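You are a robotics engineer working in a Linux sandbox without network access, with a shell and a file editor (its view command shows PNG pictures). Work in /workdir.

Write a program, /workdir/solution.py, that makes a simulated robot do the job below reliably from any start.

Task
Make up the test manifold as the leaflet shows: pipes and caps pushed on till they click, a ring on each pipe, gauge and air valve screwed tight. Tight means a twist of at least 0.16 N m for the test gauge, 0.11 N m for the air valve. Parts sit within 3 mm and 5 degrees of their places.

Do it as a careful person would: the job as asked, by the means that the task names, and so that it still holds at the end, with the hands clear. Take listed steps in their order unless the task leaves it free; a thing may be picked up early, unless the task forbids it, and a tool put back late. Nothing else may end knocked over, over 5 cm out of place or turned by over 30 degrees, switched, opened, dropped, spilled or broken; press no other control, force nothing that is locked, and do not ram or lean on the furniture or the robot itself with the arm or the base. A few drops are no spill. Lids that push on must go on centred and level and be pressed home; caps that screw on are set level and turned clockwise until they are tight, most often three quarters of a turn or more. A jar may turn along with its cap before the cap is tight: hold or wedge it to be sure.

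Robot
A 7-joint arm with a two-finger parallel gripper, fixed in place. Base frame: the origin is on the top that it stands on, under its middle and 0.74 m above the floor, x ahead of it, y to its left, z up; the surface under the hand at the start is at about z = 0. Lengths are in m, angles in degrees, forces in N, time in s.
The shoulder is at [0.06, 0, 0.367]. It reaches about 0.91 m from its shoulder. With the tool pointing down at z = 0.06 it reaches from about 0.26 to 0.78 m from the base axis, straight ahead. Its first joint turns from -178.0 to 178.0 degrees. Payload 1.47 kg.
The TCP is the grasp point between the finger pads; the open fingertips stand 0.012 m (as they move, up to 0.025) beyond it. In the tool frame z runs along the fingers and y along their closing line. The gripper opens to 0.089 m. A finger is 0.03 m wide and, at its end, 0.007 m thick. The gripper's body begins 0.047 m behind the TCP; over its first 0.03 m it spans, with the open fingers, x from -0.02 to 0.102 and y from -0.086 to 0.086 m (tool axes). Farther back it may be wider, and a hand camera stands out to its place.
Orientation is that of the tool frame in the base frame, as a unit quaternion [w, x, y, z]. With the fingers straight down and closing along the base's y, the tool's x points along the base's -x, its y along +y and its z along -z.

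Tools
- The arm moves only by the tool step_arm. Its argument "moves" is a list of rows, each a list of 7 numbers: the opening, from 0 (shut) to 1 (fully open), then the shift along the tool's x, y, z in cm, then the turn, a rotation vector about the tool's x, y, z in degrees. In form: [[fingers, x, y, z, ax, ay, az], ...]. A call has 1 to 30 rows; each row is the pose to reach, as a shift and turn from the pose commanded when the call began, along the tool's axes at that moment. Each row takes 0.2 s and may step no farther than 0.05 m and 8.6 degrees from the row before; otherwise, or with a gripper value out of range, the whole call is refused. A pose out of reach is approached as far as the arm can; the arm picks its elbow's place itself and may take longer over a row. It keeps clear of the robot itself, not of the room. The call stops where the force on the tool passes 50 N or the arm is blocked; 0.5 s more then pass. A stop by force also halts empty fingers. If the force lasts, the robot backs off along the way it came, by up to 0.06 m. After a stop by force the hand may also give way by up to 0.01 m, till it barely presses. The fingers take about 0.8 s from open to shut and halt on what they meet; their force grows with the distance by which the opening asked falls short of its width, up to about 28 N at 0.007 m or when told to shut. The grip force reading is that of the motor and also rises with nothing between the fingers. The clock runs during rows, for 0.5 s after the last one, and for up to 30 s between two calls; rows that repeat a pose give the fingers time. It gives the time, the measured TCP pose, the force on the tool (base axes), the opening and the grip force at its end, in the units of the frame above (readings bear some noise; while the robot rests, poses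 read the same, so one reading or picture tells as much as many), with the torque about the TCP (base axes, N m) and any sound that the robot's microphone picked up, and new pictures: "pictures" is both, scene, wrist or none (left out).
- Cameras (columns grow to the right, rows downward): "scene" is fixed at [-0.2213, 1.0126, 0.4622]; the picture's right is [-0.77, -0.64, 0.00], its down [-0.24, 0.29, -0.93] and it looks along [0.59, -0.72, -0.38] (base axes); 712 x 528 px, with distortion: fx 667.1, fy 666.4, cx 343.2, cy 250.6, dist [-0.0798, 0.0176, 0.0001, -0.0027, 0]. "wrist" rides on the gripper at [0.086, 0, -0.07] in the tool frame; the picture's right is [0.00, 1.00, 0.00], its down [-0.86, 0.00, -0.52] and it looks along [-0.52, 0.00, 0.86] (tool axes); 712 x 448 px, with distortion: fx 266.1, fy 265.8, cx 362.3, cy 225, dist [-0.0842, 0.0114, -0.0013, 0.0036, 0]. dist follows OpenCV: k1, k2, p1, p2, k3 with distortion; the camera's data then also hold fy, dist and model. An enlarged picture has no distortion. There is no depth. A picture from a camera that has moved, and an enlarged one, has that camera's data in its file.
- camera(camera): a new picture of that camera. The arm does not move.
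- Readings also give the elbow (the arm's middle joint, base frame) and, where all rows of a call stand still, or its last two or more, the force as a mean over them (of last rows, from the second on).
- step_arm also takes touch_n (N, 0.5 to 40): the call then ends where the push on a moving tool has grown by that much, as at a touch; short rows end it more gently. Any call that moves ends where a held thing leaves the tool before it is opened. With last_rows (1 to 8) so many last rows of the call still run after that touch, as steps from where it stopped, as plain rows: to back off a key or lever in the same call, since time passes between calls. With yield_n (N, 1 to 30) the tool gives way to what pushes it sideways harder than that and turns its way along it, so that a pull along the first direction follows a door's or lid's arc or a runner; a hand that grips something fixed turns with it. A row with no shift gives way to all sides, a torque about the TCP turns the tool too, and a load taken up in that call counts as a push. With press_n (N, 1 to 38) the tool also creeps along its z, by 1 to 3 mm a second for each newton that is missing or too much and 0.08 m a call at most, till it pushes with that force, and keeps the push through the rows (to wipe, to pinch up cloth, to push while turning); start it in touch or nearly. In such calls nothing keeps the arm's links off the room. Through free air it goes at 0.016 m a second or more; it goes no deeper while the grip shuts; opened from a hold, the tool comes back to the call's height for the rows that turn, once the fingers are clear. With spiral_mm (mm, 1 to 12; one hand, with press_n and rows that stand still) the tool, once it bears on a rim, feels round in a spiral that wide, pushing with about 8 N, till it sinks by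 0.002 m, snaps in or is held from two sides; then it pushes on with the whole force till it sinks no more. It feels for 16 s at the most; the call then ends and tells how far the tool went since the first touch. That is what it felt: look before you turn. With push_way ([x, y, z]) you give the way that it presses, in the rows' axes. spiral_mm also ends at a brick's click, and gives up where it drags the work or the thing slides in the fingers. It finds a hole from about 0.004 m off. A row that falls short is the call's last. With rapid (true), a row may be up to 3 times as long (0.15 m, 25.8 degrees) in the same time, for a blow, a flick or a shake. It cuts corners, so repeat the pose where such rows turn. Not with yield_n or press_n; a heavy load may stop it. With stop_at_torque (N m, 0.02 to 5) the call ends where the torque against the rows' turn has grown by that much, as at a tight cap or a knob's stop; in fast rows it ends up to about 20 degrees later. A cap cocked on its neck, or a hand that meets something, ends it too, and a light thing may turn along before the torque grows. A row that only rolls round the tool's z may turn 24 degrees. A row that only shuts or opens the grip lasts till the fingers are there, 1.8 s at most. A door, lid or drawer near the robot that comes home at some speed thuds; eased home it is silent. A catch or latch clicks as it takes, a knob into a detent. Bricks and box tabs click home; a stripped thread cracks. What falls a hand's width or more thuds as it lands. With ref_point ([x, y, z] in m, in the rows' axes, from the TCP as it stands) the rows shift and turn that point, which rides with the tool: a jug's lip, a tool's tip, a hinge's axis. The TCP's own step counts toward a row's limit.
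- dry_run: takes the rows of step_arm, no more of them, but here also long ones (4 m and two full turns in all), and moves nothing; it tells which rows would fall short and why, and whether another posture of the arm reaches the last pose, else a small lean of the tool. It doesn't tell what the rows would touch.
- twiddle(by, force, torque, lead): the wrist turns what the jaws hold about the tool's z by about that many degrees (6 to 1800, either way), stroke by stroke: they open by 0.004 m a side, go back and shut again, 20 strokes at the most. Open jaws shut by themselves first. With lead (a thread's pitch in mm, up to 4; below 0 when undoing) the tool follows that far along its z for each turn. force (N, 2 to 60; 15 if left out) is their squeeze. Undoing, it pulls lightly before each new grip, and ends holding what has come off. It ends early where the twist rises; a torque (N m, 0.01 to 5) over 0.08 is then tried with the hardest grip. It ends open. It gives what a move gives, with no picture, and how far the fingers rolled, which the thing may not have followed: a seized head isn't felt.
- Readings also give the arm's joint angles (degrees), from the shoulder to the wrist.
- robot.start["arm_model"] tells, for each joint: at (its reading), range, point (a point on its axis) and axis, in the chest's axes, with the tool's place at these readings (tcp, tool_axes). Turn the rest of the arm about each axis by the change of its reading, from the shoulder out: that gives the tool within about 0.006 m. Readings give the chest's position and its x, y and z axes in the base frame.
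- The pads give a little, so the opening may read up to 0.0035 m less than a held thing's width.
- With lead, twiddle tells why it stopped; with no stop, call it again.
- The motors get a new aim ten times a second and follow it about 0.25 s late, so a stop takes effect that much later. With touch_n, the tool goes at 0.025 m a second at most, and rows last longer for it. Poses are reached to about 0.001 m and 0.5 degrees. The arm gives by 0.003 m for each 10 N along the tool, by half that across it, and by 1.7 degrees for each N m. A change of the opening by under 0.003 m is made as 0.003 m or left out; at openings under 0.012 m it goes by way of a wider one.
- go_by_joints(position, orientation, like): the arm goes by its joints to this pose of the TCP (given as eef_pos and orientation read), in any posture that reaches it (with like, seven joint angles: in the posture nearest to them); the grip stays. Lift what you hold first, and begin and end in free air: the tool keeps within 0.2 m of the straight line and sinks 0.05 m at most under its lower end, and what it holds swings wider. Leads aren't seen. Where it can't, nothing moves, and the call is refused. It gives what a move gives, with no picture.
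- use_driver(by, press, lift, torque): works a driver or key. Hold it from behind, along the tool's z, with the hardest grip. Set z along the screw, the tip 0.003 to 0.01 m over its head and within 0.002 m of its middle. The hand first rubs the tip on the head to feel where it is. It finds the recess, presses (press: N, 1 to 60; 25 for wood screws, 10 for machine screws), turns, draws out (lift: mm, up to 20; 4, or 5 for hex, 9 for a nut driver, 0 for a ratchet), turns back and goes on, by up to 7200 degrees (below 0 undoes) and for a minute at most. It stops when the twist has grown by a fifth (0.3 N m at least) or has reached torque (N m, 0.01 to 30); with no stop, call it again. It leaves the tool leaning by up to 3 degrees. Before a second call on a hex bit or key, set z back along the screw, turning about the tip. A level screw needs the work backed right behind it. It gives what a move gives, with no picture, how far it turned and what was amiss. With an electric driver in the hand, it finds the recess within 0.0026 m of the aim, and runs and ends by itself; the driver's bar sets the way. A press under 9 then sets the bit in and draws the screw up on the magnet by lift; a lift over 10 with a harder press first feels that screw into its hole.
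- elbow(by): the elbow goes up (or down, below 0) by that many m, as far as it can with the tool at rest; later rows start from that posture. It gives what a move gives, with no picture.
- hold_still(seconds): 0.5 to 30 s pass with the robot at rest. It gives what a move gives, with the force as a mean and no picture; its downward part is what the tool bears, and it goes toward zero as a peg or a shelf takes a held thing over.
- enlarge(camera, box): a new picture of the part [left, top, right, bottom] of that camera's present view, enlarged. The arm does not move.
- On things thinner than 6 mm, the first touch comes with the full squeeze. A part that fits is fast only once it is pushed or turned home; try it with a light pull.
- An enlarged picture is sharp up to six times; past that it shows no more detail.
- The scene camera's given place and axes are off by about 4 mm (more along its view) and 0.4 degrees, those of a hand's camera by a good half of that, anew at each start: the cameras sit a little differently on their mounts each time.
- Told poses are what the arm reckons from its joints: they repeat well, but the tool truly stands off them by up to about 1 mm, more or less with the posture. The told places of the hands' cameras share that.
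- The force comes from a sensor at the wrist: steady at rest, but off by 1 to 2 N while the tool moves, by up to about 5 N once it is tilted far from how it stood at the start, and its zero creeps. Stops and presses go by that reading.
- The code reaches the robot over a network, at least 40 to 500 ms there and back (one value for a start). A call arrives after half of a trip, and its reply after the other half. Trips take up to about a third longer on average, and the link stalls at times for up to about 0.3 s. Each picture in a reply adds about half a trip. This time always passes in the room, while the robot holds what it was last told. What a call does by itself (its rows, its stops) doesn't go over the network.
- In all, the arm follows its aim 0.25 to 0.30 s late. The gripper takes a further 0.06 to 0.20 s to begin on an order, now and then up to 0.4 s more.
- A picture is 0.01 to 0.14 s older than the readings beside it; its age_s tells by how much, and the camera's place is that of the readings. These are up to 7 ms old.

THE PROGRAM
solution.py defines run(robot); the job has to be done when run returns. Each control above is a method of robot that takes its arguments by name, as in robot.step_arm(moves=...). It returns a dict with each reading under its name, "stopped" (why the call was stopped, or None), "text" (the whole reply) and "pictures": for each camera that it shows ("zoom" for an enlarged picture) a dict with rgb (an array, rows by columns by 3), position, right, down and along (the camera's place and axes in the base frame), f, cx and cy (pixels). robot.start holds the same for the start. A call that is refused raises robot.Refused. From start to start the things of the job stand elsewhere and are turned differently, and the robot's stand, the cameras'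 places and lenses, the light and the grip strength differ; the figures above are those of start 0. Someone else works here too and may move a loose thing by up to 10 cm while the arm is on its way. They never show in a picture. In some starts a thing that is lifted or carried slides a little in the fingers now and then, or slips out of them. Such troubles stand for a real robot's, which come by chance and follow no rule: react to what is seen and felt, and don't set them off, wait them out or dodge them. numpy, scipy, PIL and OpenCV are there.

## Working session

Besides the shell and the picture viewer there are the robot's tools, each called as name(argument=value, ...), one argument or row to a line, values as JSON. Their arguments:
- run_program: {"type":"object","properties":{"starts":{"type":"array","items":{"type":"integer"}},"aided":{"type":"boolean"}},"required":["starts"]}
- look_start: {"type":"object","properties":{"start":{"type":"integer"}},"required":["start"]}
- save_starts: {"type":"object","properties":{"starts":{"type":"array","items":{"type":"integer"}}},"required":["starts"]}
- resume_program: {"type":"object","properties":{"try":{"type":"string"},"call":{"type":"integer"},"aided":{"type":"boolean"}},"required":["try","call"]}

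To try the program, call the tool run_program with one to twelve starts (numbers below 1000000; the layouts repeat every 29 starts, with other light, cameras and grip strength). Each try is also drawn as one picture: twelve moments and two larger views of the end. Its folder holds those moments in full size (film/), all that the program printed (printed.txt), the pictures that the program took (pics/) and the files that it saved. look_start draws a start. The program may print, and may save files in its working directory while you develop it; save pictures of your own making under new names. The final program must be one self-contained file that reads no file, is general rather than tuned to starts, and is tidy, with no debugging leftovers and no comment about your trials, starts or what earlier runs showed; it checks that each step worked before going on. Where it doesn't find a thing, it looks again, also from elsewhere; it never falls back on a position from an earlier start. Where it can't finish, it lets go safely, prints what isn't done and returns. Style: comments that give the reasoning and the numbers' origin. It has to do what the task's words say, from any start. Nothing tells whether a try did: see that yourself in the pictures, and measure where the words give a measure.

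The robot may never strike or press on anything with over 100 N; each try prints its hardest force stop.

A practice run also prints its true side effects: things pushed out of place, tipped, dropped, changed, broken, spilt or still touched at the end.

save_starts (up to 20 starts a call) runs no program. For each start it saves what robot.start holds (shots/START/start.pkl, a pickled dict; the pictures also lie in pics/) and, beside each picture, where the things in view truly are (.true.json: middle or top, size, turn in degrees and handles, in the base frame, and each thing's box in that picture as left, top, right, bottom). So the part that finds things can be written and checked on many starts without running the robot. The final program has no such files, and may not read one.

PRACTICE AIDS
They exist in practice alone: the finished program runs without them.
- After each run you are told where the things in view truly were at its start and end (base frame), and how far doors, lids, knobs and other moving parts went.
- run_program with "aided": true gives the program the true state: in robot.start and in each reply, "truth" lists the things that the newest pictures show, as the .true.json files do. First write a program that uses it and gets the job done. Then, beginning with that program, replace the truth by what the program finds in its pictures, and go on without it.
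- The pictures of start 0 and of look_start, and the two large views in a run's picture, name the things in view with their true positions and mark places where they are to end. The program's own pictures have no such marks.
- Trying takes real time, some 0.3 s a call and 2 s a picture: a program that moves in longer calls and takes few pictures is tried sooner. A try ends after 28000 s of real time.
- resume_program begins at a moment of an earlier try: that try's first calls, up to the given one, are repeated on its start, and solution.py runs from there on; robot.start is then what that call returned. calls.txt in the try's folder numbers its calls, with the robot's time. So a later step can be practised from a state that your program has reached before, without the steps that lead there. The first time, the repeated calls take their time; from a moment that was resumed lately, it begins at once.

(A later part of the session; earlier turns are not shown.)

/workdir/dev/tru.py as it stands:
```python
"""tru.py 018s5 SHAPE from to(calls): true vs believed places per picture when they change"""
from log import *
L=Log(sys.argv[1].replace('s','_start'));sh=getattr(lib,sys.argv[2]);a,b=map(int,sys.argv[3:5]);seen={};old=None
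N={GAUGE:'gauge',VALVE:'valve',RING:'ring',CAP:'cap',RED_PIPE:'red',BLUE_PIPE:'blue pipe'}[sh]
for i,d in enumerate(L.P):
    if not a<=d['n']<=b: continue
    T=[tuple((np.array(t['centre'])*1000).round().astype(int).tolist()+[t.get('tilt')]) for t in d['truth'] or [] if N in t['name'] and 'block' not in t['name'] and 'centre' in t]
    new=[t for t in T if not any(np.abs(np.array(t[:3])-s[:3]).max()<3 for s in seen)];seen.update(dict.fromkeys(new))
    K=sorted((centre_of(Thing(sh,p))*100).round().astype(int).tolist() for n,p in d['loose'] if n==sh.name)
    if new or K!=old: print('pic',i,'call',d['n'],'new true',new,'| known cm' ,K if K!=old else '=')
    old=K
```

```bash
cd /workdir && cat dev/drop.py dev/dbg.py tr.sh; ls runs | tail -8; cat runs/026_start8/printed.txt | cut -c1-200 | head -60
```

```text
# ======== DEV ONLY: each part is dropped once on its way
_seen = set(); _ins = Job.insert; _cmp = Job.complete; _bad = set()
def _drop(self, step):
    if step not in _seen:
        _seen.add(step); a = self.arm; g = np.random.default_rng(int(abs(a.pose[0, 3]) * 1e5) + len(_seen))
        goal = (self.bench.board @ at(*step.place))[:3, 3]; p = a.pose[:3, 3]
        for f in g.uniform(0, .8) * np.array([1, .7, .4, .2, 0]):
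            q = p + f * (goal - p); q[2] = max(p[2], g.uniform(.12, .25))
            if (np.abs(apply(inverse(self.bench.board), q)[:2]) < (.17, .07)).all(): continue
            found = a.posture_for([pose_of(a.pose[:3, :3], q)])
            if found and a.clearance(found[0][None])[0] > .02:
                a.travel(pose_of(a.pose[:3, :3], q), found[0]); break
        # let go while moving and turning, so that it tumbles
        up = [a.aim @ shift(-.002 * k * Z) @ turn(Y, 5 * k * g.choice([1])) for k in (1, 2, 3)]
        a.load = None; ok = a.follow(up[:2]); a.opening = opening_for(self.grip.width); a.follow(up[2:] + up[::-1] if ok else [a.aim] * 2)
        raise Setback("D")
    return _ins(self, step)
def _complete(self, step):
    if step.place in _bad: return
    try: _cmp(self, step)
    except (Setback, _Quit) as e:
        print('GAVE UP', e); self.let_go()
        if step.shape in PIPES: _bad.add(step.place)
Job.insert = _drop; Job.complete = _complete
_mr = Job.make_room; _none = {}
def _make_room(self, shape):
    try: return _mr(self, shape)
    except Setback as e:
        k = shape, len(self.bench.fitted); _none[k] = _none.get(k, 0) + 1
        if _none[k] > 1: self.scout.sweeps = 1; _none[k] = 0; raise _Quit(e)
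        raise
class _Quit(Exception): pass
Job.make_room = _make_room


# ======== DEV ONLY
import pickle as _pk, time as _tm, traceback as _tb, builtins as _bi
np.set_printoptions(suppress=True, linewidth=200)
_T = []; _P = []; _S = dict(depth=0, n=0, t=0, job=None, truth=None, quiet=0); _OUT = []
def _log(*a): _T.append(f"{_S['n']:4d} {_S['t']:6.1f} " + ' ' * _S['depth'] + ' '.join(map(str, a)))
def print(*a): _OUT.append(f"@{_S['n']} " + ' '.join(map(str, a))); _log('PRINT', *a)
def _mm(v): return (np.asarray(v) * 1000).round(1)
def _d(x):
    if isinstance(x, Thing): return f"<{x.shape.name} {_mm(x.pose[:3,3])} tilt{angle_between(x.pose[:3,2],Z):.1f} yaw{heading(x.pose[:3,0]):.1f}>"
    if isinstance(x, Step): return f"[{x.shape.name} {x.place}]"
    if isinstance(x, Shape): return x.name
    if isinstance(x, np.ndarray) and x.shape == (4, 4): return f"P{_mm(x[:3,3])}z{x[:3,2].round(2)}x{heading(x[:3,0]):.0f}"
    if isinstance(x, np.ndarray) and x.shape == (3,): return str(_mm(x))
    if isinstance(x, Grip): return f"G{x.width*1000:.0f}"
    if isinstance(x, tuple): return '(' + ' '.join(map(_d, x)) + ')'
    if isinstance(x, (float, np.floating)): return f"{x:.3f}"
    if isinstance(x, (int, bool, np.bool_)) or x is None: return str(x)
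    return type(x).__name__
def _wrap(cls, name):
    f = getattr(cls, name)
    def g(self, *a, **k):
        _log('>', name, *map(_d, a)); _S['depth'] += 1; t = _tm.process_time(); q = name in ('update',); _S['quiet'] += q
        try: r = f(self, *a, **k)
        except Setback as e: _log('!', name, e); raise
        finally: _S['depth'] -= 1; _S['quiet'] -= q
        dt = _tm.process_time() - t
        if (r is not None and not isinstance(r, Picture)) or dt > 5: _log('<', name, _d(r), f'cpu{dt:.0f}')
        if name == 'update': _log('= loose', ' '.join(f"{t.shape.name[:4]}{(centre_of(t)[:2]*1000).round().astype(int)}" for t in self.loose))
        return r
    setattr(cls, name, g)
for _c, _skip in ((Job, ('clicked', 'let_go', 'rise', 'come_over', 'feel_down', 'roll', 'downward')), (Scout, ('obstacles', 'locate', 'revisit', 'close_up'))):
    for _n, _f in list(vars(_c).items()):
        if callable(_f) and not isinstance(_f, staticmethod) and not _n.startswith('_') and _n not in _skip: _wrap(_c, _n)
_wrap(Bench, 'update'); _wrap(Planner, 'plan')
_TN={'test gauge':GAUGE,'air valve':VALVE,'black crimp ring':RING,'push-fit cap':CAP,'red pipe stub':RED_PIPE,'blue pipe stub':BLUE_PIPE,'manifold board':MANIFOLD}
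_si = Scout.sight_in
def _sight(self, step, held):
    r = _si(self, step, held); prior = Thing(step.shape, self.arm.pose @ held)
    for t in _S['truth'] or []:
        if _TN.get(t['name']) is step.shape and np.linalg.norm(centre_of(prior) - t['centre']) < .03:
            _log('INHAND', step.shape.name, 'true-prior', _mm(t['centre'] - centre_of(prior)), 'true-fit', _mm(t['centre'] - apply(r[0], step.shape.middle)), 'tilt', t['tilt'], 'fit %.0f' % angle_between(r[0][:3, 2], Z), 'pic', len(_P) - 1)
    return r
Scout.sight_in = _sight
_bg = best_graded
def best_graded(things, *a):
    r = _bg(things, *a)
    if not _S['quiet'] and _tb.extract_stack()[-2].name != 'settle': _log('grade', _d(r[1]), f'{r[0]:.2f}')
    return r
_sh = Eye.shoot
def _shoot(self, pts):
    p = _sh(self, pts); j = _S['job']; b = j.bench
    _P.append(dict(n=_S['n'], told=p.told, f=p.f, centre=p.centre, error=self.error, wood=self.wood, tool=self.arm.pose, width=self.arm.width, posture=self.arm.posture,
                   png=cv2.imencode('.png', p.rgb)[1], loose=[(t.shape.name, t.pose) for t in b.loose], truth=_S['truth'],
                   fitted=[(STEPS.index(s), t.pose) for s, t in b.fitted.items()], grip=j.grip and tuple(j.grip)))
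    return p
Eye.shoot = _shoot
_ji = Job.__init__
def _jinit(self, r): _ji(self, r); _S['job'] = self
Job.__init__ = _jinit
class _Robot:
    def __init__(s, r): s._r = r; s.start = r.start; s.Refused = r.Refused
    def __getattr__(s, name):
        f = getattr(s._r, name)
        def g(**k):
            try: r = f(**k)
            except s.Refused as e: _log('REFUSED', name, str(e)[:150]); raise
            _S['n'] += 1; _S['t'] = r.get('time') or _S['t']; _S['truth'] = r.get('truth')
            if name == 'enlarge': _log('. pic', len(_P), k['box'])
            else:
                o = {a: b for a, b in k.items() if a not in ('moves', 'position', 'orientation', 'like', 'push_way')}
                m = f"{len(k['moves'])}r {np.round(k['moves'][-1],2)[[0,3,6]]}" if 'moves' in k else f"J{np.round(r['joint angles']).astype(int)}" + (' OTHERPOSTURE' if np.abs(np.array(r['joint angles']) - k['like']).max() > 15 else '')
                _log('.', m, o or '', _mm(r['eef_pos']), 'F', np.round(r.get('mean force', r['contact_force']), 1), 'Tz', r['wrist_torque'][2], 'w', _mm(r['grip_width']),
                     'STOP ' + r['stopped'].split('; the commanded')[0].replace('the force on the tool changed by as much as was asked','touch')[:110] if r['stopped'] else '', 'HEARD ' + str(r['heard']) if r.get('heard') else '',
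                     'SHORT' if 'out of reach' in r['text'] else '')
            return r
        return g
_run = run
def run(robot):
    t0 = _tm.time()
    try: _run(_Robot(robot))
    except Exception: print(_tb.format_exc()[-900:])
    finally:
        open('trace.txt', 'w').write('\n'.join(_T)); _pk.dump(_P, open('log.pkl', 'wb'))
        _bi.print('\n'.join(_OUT)[-1500:]); _bi.print(f"calls {_S['n']} pics {len(_P)} robot {_S['t']:.0f}s cpu {_tm.process_time():.0f}s real {_tm.time()-t0:.0f}s")
#!/bin/sh
# tr.sh run from to [width]
awk -v a=$2 -v b=$3 '$1>=a && $1<=b' $(ls -d runs/*$1 | tail -1)/trace.txt | grep -v "check_board\|update\|= loose\|grade <manif\|> set_on\|> fetch\|> pick\|> plan\|> confirm\|< confirm\|> line_up\|> inspect" | sed 's/  */ /g; s/ cpu[0-9]*//; s/stopped in row//' | cut -d' ' -f2,4- | cut -c1-${4:-130}
025_start0
025_start1
025_start2
025_start4
026_start10
026_start11
026_start6
026_start8
@55 test gauge: D
@308 test gauge: the test gauge does not go on
@464 test gauge: the test gauge does not go on
@629 test gauge: the test gauge does not go on
@810 test gauge: the test gauge does not go on
@980 test gauge: the test gauge does not go on
@1148 test gauge: the test gauge does not go on
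@1325 test gauge: the test gauge does not go on
@1363 GAVE UP the test gauge could not be fitted
@1378 air valve: D
@1541 red pipe: D
@1617 red pipe: D
@1695 blue pipe: D
@1768 blue pipe: D
@1874 ring: D
@1932 ring: D
@1990 ring: D
@2025 ring: no ring is found that the hand can take
@2047 GAVE UP no ring is found that the hand can take
@2053 ring: no ring is found that the hand can take
@2075 GAVE UP no ring is found that the hand can take
@2091 cap: D
@2168 cap: D
@2244 cap: D
@2272 cap: no cap is found that the hand can take
@2303 GAVE UP no cap is found that the hand can take
@2315 cap: no cap is found that the hand can take
@2346 GAVE UP no cap is found that the hand can take
@2346 The manifold is made up.
calls 2346 pics 333 robot 3980s cpu 741s real 4020s
```

```bash
cd /workdir; ./tr.sh 026_start8 55 175 170 | head -150
```

```text
55 . 4r [ 0.72 0.2 -0. ] [ 287.3 -140.3 240.7] F [-0.5 -0.3 -0.1] Tz -0.04 w 64.0 HEARD thud 
55 ! set_on D
55 PRINT test gauge: D
55 > regroup [test gauge (-65, 40)]
55 > clear_hand test gauge
56 . 2r [ 0.72 -0.64 -0. ] [ 287.4 -140.1 250.4] F [-0.2 -0.2 -0.9] Tz -0.02 w 64.0 
56 > find_board
56 > sees_board [439.7 15.2 -0. ] 0.250 0.450
56 > look [439.7 15.2 -0. ] 0.250 0.450
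57 . J[ 2 -22 0 132 0 67 0] [436.6 16.1 368.8] F [-0.1 0.2 -0.5] Tz 0.0 w 64.0 
58 . 2r [ 0.72 -0. 0. ] [436.3 15.8 368.4] F [-0.1 0.2 -0.4] Tz 0.0 w 64.0 
59 . pic 13 [153, 0, 572, 263]
59 < sees_board True
59 > look_round [ 287.3 -140.3 240.7] test gauge
59 > circle_round [ 287.3 -140.3 0. ] 0.130 0.310 22
59 > look [ 287.3 -140.3 0. ] 0.130 0.310 22 -135.025
60 . J[-19 -22 -1 155 -11 56 -41] [ 315.6 -124.8 229.9] F [-0.1 0.3 -0.8] Tz 0.01 w 64.0 
61 . 2r [ 0.72 -0. -0. ] [ 315.9 -124.5 230.1] F [ 0. 0.2 -0.8] Tz 0.01 w 64.0 
62 . pic 14 [184, 0, 540, 224]
62 > look [ 287.3 -140.3 0. ] 0.130 0.310 22 -45.025
63 . J[ 10 -23 -22 154 65 5 24] [ 494.7 -121.1 326.8] F [ 0.1 0.1 -0.5] Tz 0.01 w 64.0 
64 . J[ 37 -23 -40 153 143 -45 87] [ 271.2 -110.9 230.5] F [0.2 0. 0. ] Tz -0.01 w 64.0 
65 . 2r [0.72 0. 0. ] [ 271.5 -111.1 230.5] F [ 0. -0.1 -0.2] Tz -0.01 w 64.0 
66 . pic 15 [186, 0, 539, 222]
66 > look [ 287.3 -140.3 0. ] 0.130 0.310 22 44.975
67 . J[-25 -22 -20 159 89 6 -27] [ 319.7 -303.8 260.9] F [0. 0.2 0. ] Tz 0.0 w 64.0 
68 . J[ -84 -21 -5 166 34 56 -140] [ 163.7 -205.3 185.8] F [-0.1 -0.2 -0.1] Tz 0.03 w 64.0 
69 . 2r [ 0.72 -0. -0.01] [ 163.9 -205.5 185.8] F [ 0. -0.4 0. ] Tz 0.05 w 64.0 
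70 . pic 16 [186, 31, 542, 255]
70 > look [ 287.3 -140.3 0. ] 0.130 0.310 22 134.975
71 . J[-32 -16 0 148 0 59 0] [ 315.9 -157.4 230.9] F [-0.5 0. -0.2] Tz -0.02 w 64.0 
72 . 2r [ 0.72 -0. 0. ] [ 315.6 -157.5 230.8] F [-0.3 0.1 -0.2] Tz -0.01 w 64.0 
73 . pic 17 [185, 0, 542, 224]
73 < circle_round list
73 < look_round None
73 < regroup None
73 > look [280.6 -94.3 20.8] 0.080 0.250 20
74 . J[-22 -22 0 160 0 54 0] [287.4 -96.3 197. ] F [ 0.1 -0.1 -0.3] Tz 0.0 w 64.0 
75 . 2r [ 0.72 -0. 0. ] [287.5 -96.7 197.1] F [ 0.2 -0.2 -0.2] Tz 0.0 w 64.0 
76 . pic 18 [226, 35, 498, 206]
76 < plan ((4.769 P[ 277.6 -112.9 41.9]z[ 0.07 0.37 -0.93]x-11 G52 [ -70.4 -367.9 927.2]) None)
77 . 2r [ 0.72 0. -0. ] [287.5 -96.7 197.1] F [ 0.1 -0.1 -0.2] Tz 0.0 w 64.0 
78 . J[-40 0 -3 161 33 36 -62] [ 272.1 -138.7 106.4] F [-0.1 0. -0.5] Tz 0.01 w 64.0 
79 . 2r [ 0.72 0. -0. ] [ 272.4 -138.4 106.7] F [ 0. 0. -0.6] Tz 0.0 w 64.0 
80 . pic 19 [254, 135, 456, 262]
80 grade <test gauge [288.5 -59.7 5.5] tilt67.0 yaw78.8> 0.39
81 . 2r [ 0.72 -0. 0.36] [ 273.3 -138.6 106.8] F [ 0. 0.2 -0.4] Tz 0.01 w 64.0 
82 . 5r [ 0.72 7. -0. ] {'touch_n': 5} [ 277.2 -112.7 42. ] F [-0.4 -0.1 -0.5] Tz -0.02 w 64.0 
83 . 2r [ 0.5 -0. -0. ] [ 277.6 -112.2 44.3] F [-0.8 1.3 6.7] Tz 0.03 w 51.2 
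84 . 7r [ 0.5 -7. -0. ] [ 272.8 -138.7 107. ] F [-0.1 0.2 -1.4] Tz -0.01 w 51.2 
84 > insert [test gauge (-65, 40)]
85 . J[-34 12 1 154 -13 -3 -76] [ 415.9 -205.5 111.1] F [-0.1 -0.2 -1.5] Tz 0.02 w 51.2 
86 . J[-28 25 2 146 -72 -40 -78] [503. 23.8 159.7] F [ 0.3 -0.5 -1.1] Tz 0.08 w 51.2 
87 . 2r [ 0.5 -0. 0. ] [502.7 23.6 159.5] F [ 0.1 -0.3 -1.2] Tz 0.05 w 51.2 
87 > sight_in [test gauge (-65, 40)] P[ 0.3 -34.5 56.5]z[ 0. 0.7 -0.72]x-90
88 . pic 20 [211, 184, 381, 291]
88 < sight_in (P[512.8 32.8 94.8]z[-0. -0. 1.]x-142 [513.9 33.2 69.9])
88 INHAND test gauge true-prior [-4.2 -5. -1. ] true-fit [-2.7 -4.7 -0.7] tilt 23 fit 0 pic 20
89 . 2r [0.5 0.08 0.26] [504.1 24.4 159.2] F [ 0.2 -0.4 -1.1] Tz 0.06 w 51.2 
89 < line_up P[504. 24.1 134.7]z[ 0.55 0.43 -0.72]x128
89 > start_thread [test gauge (-65, 40)] P[504. 24.1 134.7]z[ 0.55 0.43 -0.72]x128
90 . 2r [ 0.5 -0. -0. ] [504.1 24.3 159.2] F [ 0.1 -0.3 -1.3] Tz 0.06 w 51.2 
90 > sink [test gauge (-65, 40)] P[504. 24.1 134.7]z[ 0.55 0.43 -0.72]x128
91 . 23r [ 0.5 2.51 -0. ] {'touch_n': 4} [503.6 23.1 126.3] F [-0.9 -1. -0.9] Tz 0.02 w 51.2 STOP  23: touch 
91 < sink 0.008
92 . 3r [0.5 0.07 7.15] [502.3 25.2 126.3] F [ 0.3 0.1 -1. ] Tz 0.03 w 51.2 
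92 > holds_fast
93 . 4r [ 0.5 -0.11 0. ] [502.2 25.2 127.6] F [ 0.3 -0.1 -1.1] Tz 0.04 w 51.2 
94 . 4r [ 0.5 -0.11 0. ] [502.3 25.3 129.3] F [ 0. 0.2 -1. ] Tz 0.0 w 51.2 
94 < holds_fast False
95 . 3r [ 0.5 0.18 -8.58] [503.7 22.7 127.3] F [-0.5 -0.4 -0.8] Tz 0.02 w 51.2 
96 . 3r [ 0.5 -0.89 0. ] [503.8 22.6 139.8] F [-0.1 -0.1 -1.3] Tz 0.02 w 51.2 
97 . 2r [0.5 0.08 1.35] [503.4 25. 139.5] F [ 0.2 -0.1 -0.8] Tz 0.04 w 51.2 
97 > sink [test gauge (-65, 40)] P[504. 24.1 134.7]z[ 0.55 0.43 -0.72]x128
98 . 11r [ 0.5 1.08 -0. ] {'touch_n': 4} [502.6 24.7 127.2] F [-0.1 0.2 -1.3] Tz -0.01 w 51.2 STOP  11: touch 
98 < sink 0.007
99 . 3r [0.5 0.07 7.15] [501.4 26.9 125.9] F [-0.5 0.3 -1.4] Tz -0.04 w 51.2 
99 > holds_fast
100 . 4r [ 0.5 -0.11 -0. ] [501.3 27.1 127.9] F [-0.3 -0.1 -1.2] Tz 0.02 w 51.2 
101 . 4r [ 0.5 -0.11 -0. ] [501.6 27. 129.5] F [-0.3 0. -1.1] Tz -0.01 w 51.2 
101 < holds_fast False
102 . 3r [ 0.5 0.18 -8.58] [503.4 24. 127.1] F [-0.9 0.2 -0.5] Tz -0.02 w 51.2 
103 . 2r [ 0.5 -0.82 0. ] [502.8 24.3 138.5] F [ 0.1 -0.5 -1.2] Tz 0.06 w 51.2 
104 . 2r [0.5 0.05 1.76] [504.7 23.4 138.8] F [-0.3 0.1 -1.1] Tz -0.01 w 51.2 
104 > sink [test gauge (-65, 40)] P[504. 24.1 134.7]z[ 0.55 0.43 -0.72]x128
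105 . 10r [ 0.5 0.99 -0. ] {'touch_n': 4} [504. 22.7 126.5] F [ 0. 0. -0.9] Tz 0.02 w 51.2 STOP  10: touch 
105 < sink 0.008
106 . 3r [0.5 0.07 7.12] [502.4 24.2 125.5] F [-0.1 -0.1 -1. ] Tz 0.02 w 51.2 
106 > holds_fast
107 . 4r [ 0.5 -0.11 0. ] [502.3 24.1 127.3] F [ 0.1 0.1 -1.1] Tz 0.01 w 51.2 
108 . 4r [ 0.5 -0.11 0. ] [502.5 24.1 128.5] F [ 0. 0.2 -1.3] Tz 0.01 w 51.2 
108 < holds_fast False
109 . 4r [ 0.5 0.18 -8.54] [504.5 23. 127.1] F [-0.3 -0.3 -1.1] Tz 0.02 w 51.2 
110 . 3r [ 0.5 -0.87 0. ] [504.6 22.5 139.1] F [-0.3 -0.1 -1.3] Tz -0.01 w 51.2 
111 . 2r [0.5 0.11 1.61] [504.4 24.5 138.8] F [-0.5 0.1 -1.1] Tz -0.02 w 51.2 
111 > sink [test gauge (-65, 40)] P[504. 24.1 134.7]z[ 0.55 0.43 -0.72]x128
112 . 11r [ 0.5 1.03 -0. ] {'touch_n': 4} [503.1 24.2 126.8] F [-1.1 -0.4 -0.5] Tz 0.0 w 51.2 STOP  10: touch 
112 < sink 0.008
113 . 3r [0.5 0.07 7.16] [502.5 26.2 126.7] F [-1.7 -1.8 -0.4] Tz 0.03 w 51.2 
113 > holds_fast
114 . 4r [ 0.5 -0.11 0. ] [502.4 27.2 127.5] F [-1.3 -1.1 -0.7] Tz 0.03 w 51.2 
115 . 4r [ 0.5 -0.11 0. ] [503. 27.1 129.1] F [-0.2 0.1 -1.2] Tz -0.02 w 51.2 
115 < holds_fast False
116 . 3r [ 0.5 0.08 -8.49] [503.5 23.7 126.7] F [-0.1 0. -0.9] Tz 0.01 w 51.2 
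117 . 2r [ 0.5 -0.85 0. ] [503.3 23.6 139. ] F [ 0.3 -0.3 -1.6] Tz 0.05 w 51.2 
118 . 2r [0.5 0.13 1.16] [504.8 24. 139.1] F [-0.2 -0.2 -0.8] Tz 0.01 w 51.2 
118 > sink [test gauge (-65, 40)] P[504. 24.1 134.7]z[ 0.55 0.43 -0.72]x128
119 . 10r [ 0.5 1.03 -0. ] {'touch_n': 4} [504.5 23.3 126.9] F [-0.5 0.2 -1.1] Tz -0.02 w 51.2 STOP  10: touch 
119 < sink 0.008
120 . 3r [0.5 0.07 7.19] [503.6 24.9 126.5] F [-1.8 -1.3 0.2] Tz 0.03 w 51.2 
120 > holds_fast
121 . 4r [ 0.5 -0.11 -0. ] [503.3 25.5 127.8] F [-0.2 -0.3 -1.4] Tz 0.06 w 51.2 
122 . 4r [ 0.5 -0.11 -0. ] [503.4 25.5 129.5] F [-0.2 -0.1 -1.2] Tz 0.04 w 51.2 
122 < holds_fast False
123 . 4r [ 0.5 0.18 -8.63] [504.4 22.6 127. ] F [-0.1 -0.1 -1.5] Tz 0.01 w 51.2 
124 . 2r [ 0.5 -0.85 -0. ] [504.7 22.6 139. ] F [-0.3 -0.2 -1.4] Tz 0.01 w 51.2 
125 . 2r [ 0.5 -0.04 1.3 ] [503.1 24.2 139.5] F [ 0. -0.2 -1.3] Tz 0.04 w 51.2 
125 > sink [test gauge (-65, 40)] P[504. 24.1 134.7]z[ 0.55 0.43 -0.72]x128
126 . 10r [ 0.5 1.03 -0. ] {'touch_n': 4} [502.5 24.2 124.6] F [-1.9 -1. -1.4] Tz -0.01 w 51.2 
126 < sink 0.010
127 . 3r [0.5 0.07 7.16] [502. 25.3 124.1] F [-1.2 -1. 0.1] Tz 0.02 w 51.2 
127 > holds_fast
128 . 4r [ 0.5 -0.11 -0. ] [501.9 25.9 125.1] F [-0.3 -0.2 -1.1] Tz 0.01 w 51.2 
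129 . 4r [ 0.5 -0.11 -0. ] [501.9 25.9 127.2] F [-0.2 -0.4 -1.1] Tz 0.02 w 51.2 
129 < holds_fast False
130 . 3r [ 0.5 0.19 -8.59] [502.8 23.5 124.5] F [-1.6 -0.4 0.3] Tz 0.01 w 51.2 
131 . 3r [ 0.5 -1.01 0. ] [503.7 23.7 138.5] F [-0.3 -0.2 -1.4] Tz 0.01 w 51.2 
132 . 2r [ 0.5 -0.04 1.3 ] [503.7 23.2 138.6] F [-0.4 0. -1.1] Tz -0.01 w 51.2 
132 > sink [test gauge (-65, 40)] P[504. 24.1 134.7]z[ 0.55 0.43 -0.72]x128
133 . 10r [ 0.5 0.99 -0. ] {'touch_n': 4} [503.3 23. 125.1] F [-0.9 -0.8 -0.1] Tz 0.02 w 51.2 
133 < sink 0.010
134 . 3r [0.5 0.07 7.16] [501.7 25.1 124.1] F [-0.4 -0.7 -0.5] Tz 0.05 w 51.2 
134 > holds_fast
135 . 4r [ 0.5 -0.11 -0. ] [501.9 25.3 125.9] F [-0.3 -0.2 -1.2] Tz 0.02 w 51.2 
136 . 4r [ 0.5 -0.11 -0. ] [502.1 25.3 126.5] F [-0.2 -0.3 -1.2] Tz 0.04 w 51.2 
136 < holds_fast False
137 . 3r [ 0.5 0.18 -8.59] [503.3 22.5 125. ] F [-0.5 0.1 -1.4] Tz -0.02 w 51.2 
138 . 3r [ 0.5 -0.97 0. ] [503.5 22.5 138.4] F [-0.2 -0.1 -1.1] Tz 0.02 w 51.2 
139 . 2r [0.5 0.11 1.75] [502.7 26.5 139. ] F [-0.1 -0.3 -1.4] Tz 0.03 w 51.2 
139 > sink [test gauge (-65, 40)] P[504. 24.1 134.7]z[ 0.55 0.43 -0.72]x128
140 . 10r [ 0.5 0.98 -0. ] {'touch_n': 4} [501.9 26. 125. ] F [-2.2 -1.1 0.5] Tz -0.01 w 51.2 
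140 < sink 0.010
141 . 3r [0.5 0.07 7.16] [501.1 27.4 124.4] F [-2.8 -2.1 2. ] Tz 0.01 w 51.2 
141 > holds_fast
142 . 4r [ 0.5 -0.11 -0. ] [501. 28.8 125.3] F [-1.6 -0.7 -0.5] Tz 0.01 w 51.2 
143 . 4r [ 0.5 -0.11 -0. ] [501. 28.8 127.2] F [-0.4 -0.2 -1. ] Tz 0.01 w 51.2 
143 < holds_fast False
144 . 3r [ 0.5 0.18 -8.59] [502. 25.7 124.5] F [-3.5 -0.5 1.3] Tz -0.02 w 50.8 
145 . 3r [ 0.5 -0.98 0. ] [502.7 25.7 138.6] F [-0.5 0.2 -1.1] Tz -0.04 w 50.8 
146 . 2r [ 0.5 -0.01 1.31] [505.4 22.4 138.7] F [-0.2 -0.3 -1.5] Tz 0.02 w 50.8 
```

```bash
cd /workdir && export OMP_NUM_THREADS=1 OPENBLAS_NUM_THREADS=1; cd dev; timeout 200 python tru.py 026s8 GAUGE 50 1400 | cut -c1-150 | awk 'NR<=14 || NR%4==0' | head -40; cd ..; grep -n "plan \|INHAND test\|grade <test" runs/026_start8/trace.txt | grep -v "> plan" | sed 's/  */ /g' | cut -c1-220 | head -40
```

```text
pic 13 call 59 new true [(280, -95, 29, 105)] | known cm []
pic 18 call 76 new true [] | known cm [[28, -9, 2]]
pic 20 call 88 new true [(510, 28, 133, 23)] | known cm []
pic 21 call 197 new true [(514, 25, 133, 26)] | known cm =
pic 25 call 320 new true [(281, -91, 26, 91)] | known cm [[28, -9, 2]]
pic 38 call 360 new true [(509, 29, 136, 22)] | known cm []
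pic 39 call 362 new true [(513, 32, 133, 6)] | known cm =
pic 43 call 415 new true [(516, 30, 133, 1)] | known cm =
pic 45 call 476 new true [(408, 294, 22, 75)] | known cm [[41, 29, 2]]
pic 57 call 508 new true [] | known cm [[41, 30, 2]]
pic 58 call 519 new true [] | known cm []
pic 59 call 574 new true [(519, 30, 134, 9)] | known cm =
pic 63 call 643 new true [(409, 291, 22, 75)] | known cm [[41, 29, 2]]
pic 76 call 686 new true [] | known cm []
pic 94 call 866 new true [] | known cm []
pic 117 call 1161 new true [] | known cm [[41, 29, 2]]
82: 43 111.6 < plan ((1.843 P[ 141.9 -249.7 28.5]z[ 0.21 0.67 -0.71]x73 G52 [ 0. -0. 1000.]) None) cpu3
89: 47 122.5 grade <test gauge [ 159.2 -194.5 12. ] tilt90.0 yaw-17.6> 0.75
148: 76 197.5 < plan ((4.769 P[ 277.6 -112.9 41.9]z[ 0.07 0.37 -0.93]x-11 G52 [ -70.4 -367.9 927.2]) None) cpu1
155: 80 203.4 grade <test gauge [288.5 -59.7 5.5] tilt67.0 yaw78.8> 0.39
170: 88 217.4 INHAND test gauge true-prior [-4.2 -5. -1. ] true-fit [-2.7 -4.7 -0.7] tilt 23 fit 0 pic 20
348: 198 382.2 INHAND test gauge true-prior [-2.2 -5. -1.2] true-fit [-2.7 -5. -1.3] tilt 26 fit 0 pic 22
353: 200 384.5 INHAND test gauge true-prior [-2.7 -5.3 -0.7] true-fit [-2.6 -5.2 -0.7] tilt 26 fit 1 pic 23
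558: 324 576.2 grade <test gauge [514.5 33.7 55.3] tilt0.0 yaw175.4> 0.07
565: 328 582.7 grade <test gauge [514. 33.7 62.5] tilt0.0 yaw-122.9> 0.05
572: 332 590.5 grade <test gauge [514.3 32.8 56.7] tilt0.0 yaw-73.3> 0.06
605: 348 617.1 < plan ((5.493 P[ 278.4 -109.5 41.9]z[ 0.07 0.37 -0.93]x169 G52 [ -73.8 -367.3 927.2]) None) cpu1
612: 352 624.5 grade <test gauge [288.4 -55.7 5.5] tilt67.0 yaw78.7> 0.41
627: 360 639.1 INHAND test gauge true-prior [-5. -3.9 2. ] true-fit [-1.9 -1.5 0.9] tilt 22 fit 16 pic 38
632: 362 641.1 INHAND test gauge true-prior [-1.9 -1.3 -0.6] true-fit [-0.8 -0.5 -0.4] tilt 6 fit 5 pic 39
637: 364 642.6 INHAND test gauge true-prior [-1.5 -0.2 -0.4] true-fit [-1.5 -0.1 -0.4] tilt 1 fit 0 pic 40
724: 413 705.6 INHAND test gauge true-prior [-1.5 -0.8 0. ] true-fit [-1.4 -0.5 0.1] tilt 1 fit 1 pic 42
729: 415 707.8 INHAND test gauge true-prior [-0.7 -0.6 -0.4] true-fit [-0.8 -0.8 -0.4] tilt 1 fit 0 pic 43
846: 480 798.9 grade <test gauge [517.6 29.8 55.9] tilt0.0 yaw-1.8> 0.06
853: 484 805.6 grade <test gauge [517.5 30.2 58.2] tilt0.0 yaw-99.8> 0.06
860: 488 813.5 grade <test gauge [517.5 29.3 57.2] tilt0.0 yaw132.5> 0.06
893: 504 840.2 < plan ((0.810 P[388.2 296.3 36. ]z[ 0.5 -0.01 -0.87]x-1 G24 [ 0. 0. 1000.]) None) cpu1
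900: 508 847.1 grade <test gauge [444.1 295.6 5.5] tilt67.0 yaw0.0> 0.90
918: 519 866.5 INHAND test gauge true-prior [-0.7 -0.6 0.5] true-fit [-0.7 -1.7 0.2] tilt 8 fit 0 pic 58
1012: 575 940.8 INHAND test gauge true-prior [-1. -1.9 0.6] true-fit [-1.7 -1.9 0.4] tilt 9 fit 0 pic 60
1017: 577 942.9 INHAND test gauge true-prior [-0.8 -2.1 0.6] true-fit [-0.9 -2.3 0.5] tilt 9 fit 0 pic 61
1140: 647 1041.6 grade <test gauge [517.8 30.1 68.2] tilt0.0 yaw179.1> 0.07
1147: 651 1048.3 grade <test gauge [517.4 30. 57.7] tilt0.0 yaw80.2> 0.07
1154: 655 1055.6 grade <test gauge [517.7 29.1 57.6] tilt0.0 yaw133.0> 0.06
1187: 671 1083.4 < plan ((1.810 P[388.8 293.1 36. ]z[ 0.5 -0.01 -0.87]x-2 G24 [ 0. 0. 1000.]) None) cpu1
1194: 675 1090.1 grade <test gauge [444.6 292.1 5.5] tilt67.0 yaw-0.2> 0.89
1212: 686 1109.4 INHAND test gauge true-prior [-1.5 -0.3 1. ] true-fit [-1.2 -1.3 0.8] tilt 8 fit 0 pic 76
1322: 754 1200.7 INHAND test gauge true-prior [-0.3 -1.6 1.1] true-fit [-0.6 -1.8 1. ] tilt 8 fit 0 pic 78
1327: 756 1202.9 INHAND test gauge true-prior [-1.3 -1.4 0.2] true-fit [-1.3 -1.4 0.2] tilt 8 fit 0 pic 79
1450: 827 1303.2 grade <test gauge [517.7 29.7 55.6] tilt0.0 yaw177.2> 0.07
1457: 831 1310.4 grade <test gauge [517.4 30. 57.7] tilt0.0 yaw80.0> 0.06
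1464: 835 1317.6 grade <test gauge [517.5 29.1 57.5] tilt0.0 yaw132.8> 0.06
1497: 851 1344.3 < plan ((2.810 P[388.9 293.1 36. ]z[ 0.5 -0.02 -0.87]x-2 G24 [ 0. 0. 1000.]) None) cpu1
1504: 855 1350.9 grade <test gauge [444.8 291.8 5.5] tilt67.0 yaw-0.6> 0.91
1522: 866 1370.8 INHAND test gauge true-prior [-0.3 -0.7 0.2] true-fit [ 0.1 -1.4 0.2] tilt 8 fit 0 pic 94
1623: 927 1452.4 INHAND test gauge true-prior [-0.4 -0.8 -0.1] true-fit [-0.2 -1.1 -0.2] tilt 8 fit 0 pic 96
```

```bash
cd /workdir && cat src/55_fit.py src/60_bench.py
```

```text
# ---------------------------------------------------------------- fitting shapes to pictures

def play(turns, shifts):
    """How far a pose may be off: degrees about, and mm along, three axes."""
    return np.r_[np.radians(np.broadcast_to(turns, 3)), np.broadcast_to(shifts, 3) * MM] + 1e-6


AT_REST = play((0, 0, 20), (10, 10, 0))
ANY_WAY = play(10, 5)


def nearest_edges(picture, pose, sketch, reach):
    """Looks across each sketched edge for a real one, within about `reach`. Gives the
    directions looked in, the offsets found (px), their contrasts and the reach in px."""
    points = apply(pose, sketch.edges)
    pixels = picture.project(points)
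    across = unit(picture.project(apply(pose, sketch.edges + MM * sketch.ways)) - pixels)[:, ::-1] * (1, -1)
    width = np.maximum(1.5, reach * picture.f / np.linalg.norm(points - picture.pose[:3, 3], axis=1))
    ticks = np.linspace(-2.5, 2.5, 16)
    profiles = sample(picture.tones, pixels[:, None] + (width[:, None] * ticks)[..., None] * across[:, None])
    ticks = (ticks[1:] + ticks[:-1]) / 2
    power = (np.diff(profiles, axis=1) ** 2).sum(2)
    # Shading and grain run through the whole profile; an edge stands out from them.
    power = np.maximum(power - np.percentile(power, 30, axis=1)[:, None], 1e-9) * np.exp(-ticks ** 2 / 2)
    return across, width * (power @ ticks) / power.sum(1), np.sqrt(power.sum(1)), width


def refine(thing, pictures, solids, freedom=AT_REST, reach=2 * MM, axes=np.eye(3), calibrate=False):
    """Moves a thing till its edges lie on those in the pictures, by least squares with a
    shrinking reach. `freedom` counts along `axes`. May correct the camera's mount too."""
    shape, pose = thing
    eye = pictures[0].eye
    # The mount is off by some 0.25 degrees and 2.5 mm (data sheet).
    stiffness = np.r_[freedom, play(0.25, 2.5) if calibrate else play(0, 0)] ** -2.0
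    gone = np.zeros(12)
    if calibrate:
        gone[6:] = np.r_[Rotation.from_matrix(eye.error[:3, :3]).as_rotvec(), eye.error[:3, 3]]
    for index, part in enumerate(np.geomspace(1, 0.15 * MM / reach, 15)):
        if index % 5 == 0:
            sketches = [picture.sketch(Thing(shape, pose), solids) for picture in pictures]
        frame = pose_of(axes, apply(pose, shape.heart))
        normal, pull = np.diag(stiffness), -stiffness * gone
        for picture, sketch in zip(pictures, sketches):
            if len(sketch.edges) < 5:
                continue
            across, offsets, contrast, width = nearest_edges(picture, pose, sketch, reach * part)
            seen = apply(inverse(picture.pose) @ pose, sketch.edges)
            slope = picture.f / seen[:, 2:] * np.c_[across, -(across * seen[:, :2]).sum(1) / seen[:, 2]]
            own_slope = slope @ picture.pose[:3, :3].T @ axes
            rates = np.c_[np.cross(apply(inverse(frame) @ pose, sketch.edges), own_slope), own_slope,
                          -np.cross(seen, slope), -slope]
            # Neighbouring samples err alike, so each counts as unsure by the whole reach.
            weights = ramp(contrast, 0.02, 0.15) / (width ** 2 + 2 * offsets ** 2)
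            normal += rates.T @ (rates * weights[:, None])
            pull += rates.T @ (offsets * weights)
        step = np.linalg.solve(normal, pull)
        gone += step
        pose = frame @ motion(step[:6]) @ inverse(frame) @ pose
        if calibrate:
            eye.error = motion(gone[6:])
    if not shape.fold:      # a round thing's spin cannot be seen, so it stays as it was
        pose = pose_of(axes_from(thing.pose[:3, 1], pose[:3, 2]), pose[:3, 3])
    return Thing(shape, pose)


def colour_match(thing, pictures, solids, shifts=np.zeros((1, 3))):
    """For each shift of a thing, how far it has its colours while its plain faces and its
    surroundings lack them (1 at best). Small pieces count for more than their share."""
    shape, pose = thing
    total, shown, weight = np.zeros(len(shifts)), 0, 1e-9

    def fit(picture, points, colours):
        if not len(points):
            return 0
        some = slice(None, None, len(points) // 100 + 1)
        return picture.colour_at(apply(pose, points[some]) + shifts[:, None],
                                 np.broadcast_to(colours, len(points))[some]).mean(1)

    shares = np.bincount(shape.spot_labels[:, 1], minlength=SHINY)[:PLAIN] / len(shape.spots)
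    for picture in pictures:
        sketch = picture.sketch(thing, solids)
        counts = np.bincount(sketch.colours, minlength=SHINY)
        weights = np.sqrt(counts[:PLAIN])
        for colour in np.flatnonzero(weights):
            total += weights[colour] * fit(picture, sketch.spots[sketch.colours == colour], colour)
        on_plain = fit(picture, sketch.spots[sketch.colours == PLAIN], shape.colour)
        total -= weights.sum() * (fit(picture, sketch.beside, sketch.not_colours)
                                  + on_plain * counts[PLAIN] / max(counts.sum(), 1))
        # A colour that is out of sight counts against the pose, with half of its usual weight.
        weight += np.maximum(weights, np.sqrt(shares * counts.sum()) / 2).sum()
        shown += counts.sum()
    # A free view shows a twelfth of the spots at the least; less than that proves little.
    return total / weight * min(1, 12 * shown / len(shape.spots))


def outline_match(thing, pictures, solids):
    """The share of a thing's outline that lies on edges in the pictures."""
    hits = []
    for picture in pictures:
        sketch = picture.sketch(thing, solids)
        if sketch.outline.any():
            _, offsets, contrast, width = nearest_edges(picture, thing.pose, sketch, 0.7 * MM)
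            hits += list((ramp(contrast, 0.03, 0.12) * ramp(np.abs(offsets) / width, 1.2, 0.6))[sketch.outline])
    return sum(hits) / max(len(hits), 15)


def grade(thing, pictures, solids):
    """How well the pictures bear a thing out, from 0 to 1: it takes both colour and outline."""
    colour = max(colour_match(thing, pictures, solids)[0], 0) / thing.shape.likeness
    return colour * outline_match(thing, pictures, solids)


def search(things, pictures, solids, shifts):
    """The best match among these things at all these shifts, and its score."""
    scores = np.array([colour_match(thing, pictures, solids, shifts) for thing in things])
    which, where = np.unravel_index(scores.argmax(), scores.shape)
    return moved(things[which], shift(shifts[where])), scores.max()


def moved(thing, by):
    return Thing(thing.shape, by @ thing.pose)


def spun(thing, angles, axis=Z):
    return [moved(thing, turn(axis, angle, centre_of(thing))) for angle in angles]


def flat_shifts(span, count):
    ticks = np.linspace(-span, span, count)
    return grid(ticks, ticks, [0])


def best_graded(things, pictures, solids):
    return max(((grade(thing, pictures, solids), thing) for thing in things), key=lambda pair: pair[0])


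def settle(thing, pictures, solids):
    """From a rough pose of a resting thing to an exact one, with its grade."""
    step = thing.shape.spacing
    upright_and_round = not thing.shape.fold and abs(thing.pose[2, 2]) > 0.99
    things = spun(thing, [0] if upright_and_round else range(-9, 10, 3))
    found, _ = search(things, pictures, solids, flat_shifts(3 * step, 13))
    starts = [thing, found]
    if thing.shape is LEAFLET:      # its printed frames can pass for its edges
        starts += [Thing(LEAFLET, found.pose @ at(x, y)) for x in range(-90, 91, 30) for y in (-15, 0, 15)]
    return best_graded([refine(start, pictures, solids, reach=step) for start in starts], pictures, solids)


def guesses(shape, picture, pixel, solids, fallen=False):
    """For each way that a shape may rest, on the bench or on a plank, its best pose at a
    patch of its colour. The plank under standing pipes need not be known."""
    for rest, level in itertools.product([*shape.rests, *shape.falls * fallen], (0, PLANK * MM)):
        thing = Thing(shape, rest @ shift(-shape.heart))
        place, = picture.on_level(pixel[None], level - underside(thing))
        on_plank = fallen and distance_to(solids, place * (1, 1, 0) + level / 2 * Z) < 0
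        on_pegs = shape in (PIPE_SET, *PIPES) and rest is UPRIGHT
        if (on_plank or on_pegs) if level else shape is not PIPE_SET:
            headings = range(0, max(shape.fold, 1) if abs(rest[2, 2]) > 0.99 else 360, 15)
            thing, score = search([moved(thing, shift(place) @ turn(Z, angle)) for angle in headings], [picture],
                                  solids, flat_shifts(0.55 * shape.radius, 21 if shape.radius > 0.07 else 11))
            if score > 0.3:
                yield thing


def tumble(shape, place, pictures, solids):
    """The best pose near a place for a part that may lie any way, from ever finer trials."""
    thing = Thing(shape, shift(place - shape.heart))
    twists = Rotation.random(600 if shape is GAUGE else 150, random_state=0).as_rotvec()
    for scale, count in ((1, len(twists)), (0.3, 80), (0.12, 50), (0.05, 30)):
        heart = shift(apply(thing.pose, shape.heart))
        ticks = np.linspace(-0.6, 0.6, 7) * shape.radius * scale ** 0.7
        trials = [moved(thing, heart @ motion(np.r_[twist * scale, 0, 0, 0]) @ inverse(heart))
                  for twist in twists[:count]]
        thing, _ = search([thing, *trials], pictures, solids, grid(ticks, ticks, ticks))
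    # Colours tell little about a part's spin round its own axis; its edges do.
    starts = spun(thing, range(0, shape.fold or 1, 15), thing.pose[:3, 2])
    _, thing = best_graded([refine(start, pictures, solids, ANY_WAY, 3 * MM) for start in starts], pictures, solids)
    thing = refine(thing, pictures, solids, ANY_WAY)
    # Its height is unsure by a few mm, so a part that near the bench or a plank lies on it.
    low = underside(thing)
    gap = low if low < PLANK * MM / 2 else low - PLANK * MM
    return refine(moved(thing, shift(-gap * Z)), pictures, solids) if min(low, abs(gap)) < 4 * MM else thing


def measure(thing, pictures, solids):
    """A known thing's present pose, with its grade. Gauge and valve may have turned any way."""
    shape, pose = thing
    starts = [thing]
    if shape in THREADED:
        starts += guesses(shape, pictures[0], pictures[0].project(apply(pose, shape.heart)), solids)
    return max((settle(start, pictures, solids) for start in starts), key=lambda pair: pair[0])


def right_way_round(cap, picture, solids):
    """A cap's ends are alike in outline, but its collar has over twice the brass's share of
    blue, and its shining crown 1.4 times at the most. An end out of sight counts as between."""

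    def paleness(thing):
        sketch = picture.sketch(thing, solids)
        if min((sketch.colours == colour).sum() for colour in (PLAIN, BRASS)) < 12:
            return 1.7
        red, _, blue = sample(picture.tones, picture.project(apply(thing.pose, sketch.spots))[None])[0].T
        collar, body = (np.median((blue - red)[sketch.colours == colour]) for colour in (PLAIN, BRASS))
        return np.exp(collar - body)

    def aligned(thing):
        """The bench is as pale as a collar, so the ends are placed by their edges alone."""
        along = 3 * MM * thing.pose[:3, 2] * (1, 1, 0)
        return max((refine(moved(thing, shift(by)), [picture], solids) for by in (0 * along, along, -along)),
                   key=lambda fit: outline_match(fit, [picture], solids))

    return max(map(aligned, [cap, *spun(cap, [180], cap.pose[:3, 1])]), key=paleness)


def in_fingers(part, picture, axes):
    """A held part as the picture shows it; `axes` have y across the pads and z along the view.
    Only its outline counts, since brass and black things are behind it."""

    def match(thing):
        return outline_match(thing, [picture], [])

    kept = max((refine(moved(part, shift(by * MM * axes[:, 0])), [picture], [], play(0, (3, 3, 0)), axes=axes)
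                for by in (0, -2, 2)), key=match)
    if part.shape is GAUGE:
        # A dial that is held by its rim may roll between the pads.
        heart, axis = apply(part.pose, GAUGE.heart), part.pose[:3, 1]
        rolled = [refine(moved(part, turn(axis, angle, heart)), [picture], [], play((0, 3, 0), 1),
                         axes=axes_from(axis, Z)) for angle in range(-12, 13, 4) if abs(axis @ axes[:, 1]) < 0.5]
        return max([kept, *rolled], key=lambda thing: match(thing) + 0.08 * (thing is kept))
    if part.shape is RING or np.abs((kept.pose - part.pose)[:3, 3] @ axes[:, 0]) < 2 * MM and match(kept) > 0.7:
        return kept
    # It looks off by more than a pickup errs, so it may have slid down (a ring would be gone).
    slid = [refine(moved(part, shift(-drop * MM * Z)), [picture], [], play(0, (0, 3, 3)), axes=axes_from(axes[:, 1], Z))
            for drop in (3, 6, 9, 12)]
    return max(kept, *slid, key=lambda thing: match(thing) - 0.03 * (thing is kept))


def block_guesses(picture, pixel, pixels):
    """The gauge block is of the bench's wood, so it is told by two holes 80 mm apart."""
    hole = picture.on_level(pixel[None], PLANK * MM)[0] * (1, 1, 0)
    for other in picture.on_level(pixels, PLANK * MM) * (1, 1, 0):
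        if abs(flat_distance(hole, other) - 80 * MM) < 6 * MM:
            for side in (0, 180):
                thing = Thing(GAUGE_BLOCK, shift((hole + other) / 2) @ turn(Z, heading(other - hole) + side) @ at(-5))
                if colour_match(thing, [picture], [])[0] > 0.4:
                    yield thing


def views_of(thing, pictures, solids):
    """The pictures that show a third of a thing, provided that one shows most of it."""
    spots = apply(thing.pose, thing.shape.spots[:60])
    shares = [picture.shows(spots, solids).mean() for picture in pictures]
    return [picture for picture, share in zip(pictures, shares) if share > 0.33 and max(shares) > 0.66]


# ---------------------------------------------------------------- what is where

# Large things are found first, since they hide small ones and have pieces that look like them.
SMALL_THINGS = [[PIPE_SET], [GAUGE, TAPE, SPOOL, RED_PIPE, BLUE_PIPE], [CAP, VALVE], [RING]]
TIERS = [[MANIFOLD], [LEAFLET], *SMALL_THINGS, [GAUGE_BLOCK]]
LIKELY = 0.36       # six tenths of both colour and outline
SURE = 0.55         # a grade that knots and shadows do not get


class Bench:
    """What is known of the things on the bench."""

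    def __init__(self):
        self.loose = []         # things in the base frame, the manifold among them
        self.fitted = {}        # for each step, its part in the board's frame

    def all(self, *shapes):
        return [thing for thing in self.loose if thing.shape in shapes]

    @property
    def manifold(self):
        return self.all(MANIFOLD)[0]

    @property
    def board(self):
        return self.manifold.pose

    def things(self, but=None):
        fitted = [moved(part, board.pose) for board in self.all(MANIFOLD)
                  for step, part in self.fitted.items() if step is not but]
        return [thing for thing in self.loose if thing is not but] + fitted

    def solids(self, but=None):
        props = [solid for leaflet in self.all(LEAFLET) if leaflet is not but for solid in placed(leaflet.pose, PROPS)]
        return STAND + props + solids_of(self.things(but))

    def replace(self, old, new):
        self.loose = [thing for thing in self.loose if thing is not old] + ([new] if new else [])

    def in_reach(self, points):
        """The kit is laid out round the board; farther off come the floor and the next bench."""
        if not self.all(MANIFOLD):
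            return np.ones(len(points), bool)
        return (np.abs(apply(inverse(self.board), points)[:, :2]) < (0.6, 0.42)).all(1)

    def coloured(self, *colours):
        """The solids of all known pieces in these colours, and the robot's stand."""
        return STAND + [solid for shape, pose in self.things() for piece in shape.pieces
                        if piece.colour in colours for solid in placed(pose, [piece.solid])]

    def candidates(self, shape, pictures, fallen):
        """Resting things that would account for patches of the shape's colour, with their grades."""
        solids, found, sure = self.solids(), [], []
        for picture in pictures:
            pixels = picture.patches(shape, self.coloured(*range(PLAIN)))
            pixels = pixels[self.in_reach(picture.on_level(pixels, 0))]
            for pixel, below in zip(pixels, picture.on_level(pixels, 0)):
                if crossings(solids_of(sure), below[None], picture.pose[:3, 3], 2 * MM).any():
                    continue
                for thing in (block_guesses(picture, pixel, pixels) if shape is GAUGE_BLOCK
                              else guesses(shape, picture, pixel, solids, fallen)):
                    # From above, the leaflet looks much the same both ways round; it faces the work.
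                    if shape is LEAFLET and (centre_of(thing) - self.board[:3, 3]) @ thing.pose[:3, 1] < 0:
                        thing, = spun(thing, [180])
                    if views := views_of(thing, pictures, solids):
                        found.append(settle(thing, views, solids))
                sure = [thing for mark, thing in found if mark > SURE]
                if sure and shape not in KIT:
                    return found
        if fallen and not sure:
            found += self.propped(shape, pictures)
        return found

    def propped(self, shape, pictures):
        """The like for a part that leans on something or lies on top of it. It is tried
        wherever along a patch's ray most pictures show its colour."""
        solids, alike = self.solids(), self.coloured(shape.colour)
        patches = [(picture, picture.patches(shape, alike)) for picture in pictures]
        places = np.vstack([picture.on_level(pixels, z * MM) for picture, pixels in patches for z in range(4, 130, 4)])
        places = places[self.in_reach(places) & (distance_to(solids, places) > MM)]
        star = 0.35 * shape.width * np.vstack([np.eye(3), -np.eye(3)])
        votes = sum(picture.colour_at(places[:, None] + star, shape.colour).mean(1) * picture.shows(places, solids)
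                    * picture.shows(picture.on_level(picture.project(places), 0), alike) for picture in pictures)
        for _ in range(4):
            if votes.max(initial=0) < 1.1:
                return
            place = places[votes.argmax()]
            votes[np.linalg.norm(places - place, axis=1) < shape.radius] = 0
            views = [picture for picture in pictures if picture.shows(place[None], solids)[0]][:4]
            thing = tumble(shape, place, views, solids)
            # So free a pose always fits a little better than a resting one.
            mark = 0.9 * grade(thing, views, solids)
            yield mark, thing
            if mark > SURE:
                return

    def admit(self, candidates):
        """Takes in the believable candidates, the best first, where there is room for them."""
        for mark, thing in sorted(candidates, key=lambda pair: -pair[0]):
            overlap = distance_to(self.solids(), apply(thing.pose, thing.shape.spots[:200])) < -MM / 2
            twin = any(np.linalg.norm(centre_of(other) - centre_of(thing)) < 12 * MM
                       for other in self.all(thing.shape))
            if mark > LIKELY and overlap.mean() < 0.1 and not twin and self.lacks(thing.shape):
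                self.loose += ([Thing(pipe, thing.pose @ at(*place)) for place, pipe in PEGS]
                               if thing.shape is PIPE_SET else [thing])

    def lacks(self, shape):
        if shape is PIPE_SET:
            return not any(thing.shape in PIPES for thing in self.things())
        return sum(thing.shape is shape for thing in self.things()) < KIT.get(shape, 1)

    def update(self, pictures, tiers=TIERS, fallen=None):
        """Corrects the things that the pictures should show, forgets parts that are gone, and
        adds missing things. Parts of the `fallen` shape may lie any way."""
        for shapes in tiers if pictures else []:
            known = self.all(*shapes)
            for thing in known:
                solids = self.solids(thing)
                views = views_of(thing, pictures, solids)
                if views:
                    mark, better = measure(thing, views, solids)
                    self.replace(thing, better if mark > LIKELY else None)
            self.admit([pair for shape in shapes if self.lacks(shape)
                        for pair in self.candidates(shape, pictures, shape is fallen)])
            # Other things count as standing where they stood until they are seen elsewhere.
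            self.loose += [thing for thing in known if thing.shape not in KIT and self.lacks(thing.shape)]
        self.place_peg_block()

    def place_peg_block(self):
        """The peg block is of the bench's wood too; it lies under the pipes, which stand on
        the corners of a 50 x 60 mm rectangle."""
        feet = [pipe.pose[:3, 3] * (1, 1, 0) for pipe in self.all(*PIPES)]
        for a, b, c in itertools.permutations(feet, 3):
            if np.allclose([flat_distance(*pair) / MM for pair in ((a, b), (b, c), (a, c))], (50, 60, 78), atol=4):
                self.loose = [thing for thing in self.loose if thing.shape is not PEG_BLOCK]
                self.loose.append(Thing(PEG_BLOCK, shift((a + c) / 2) @ turn(Z, heading(b - a))))
```

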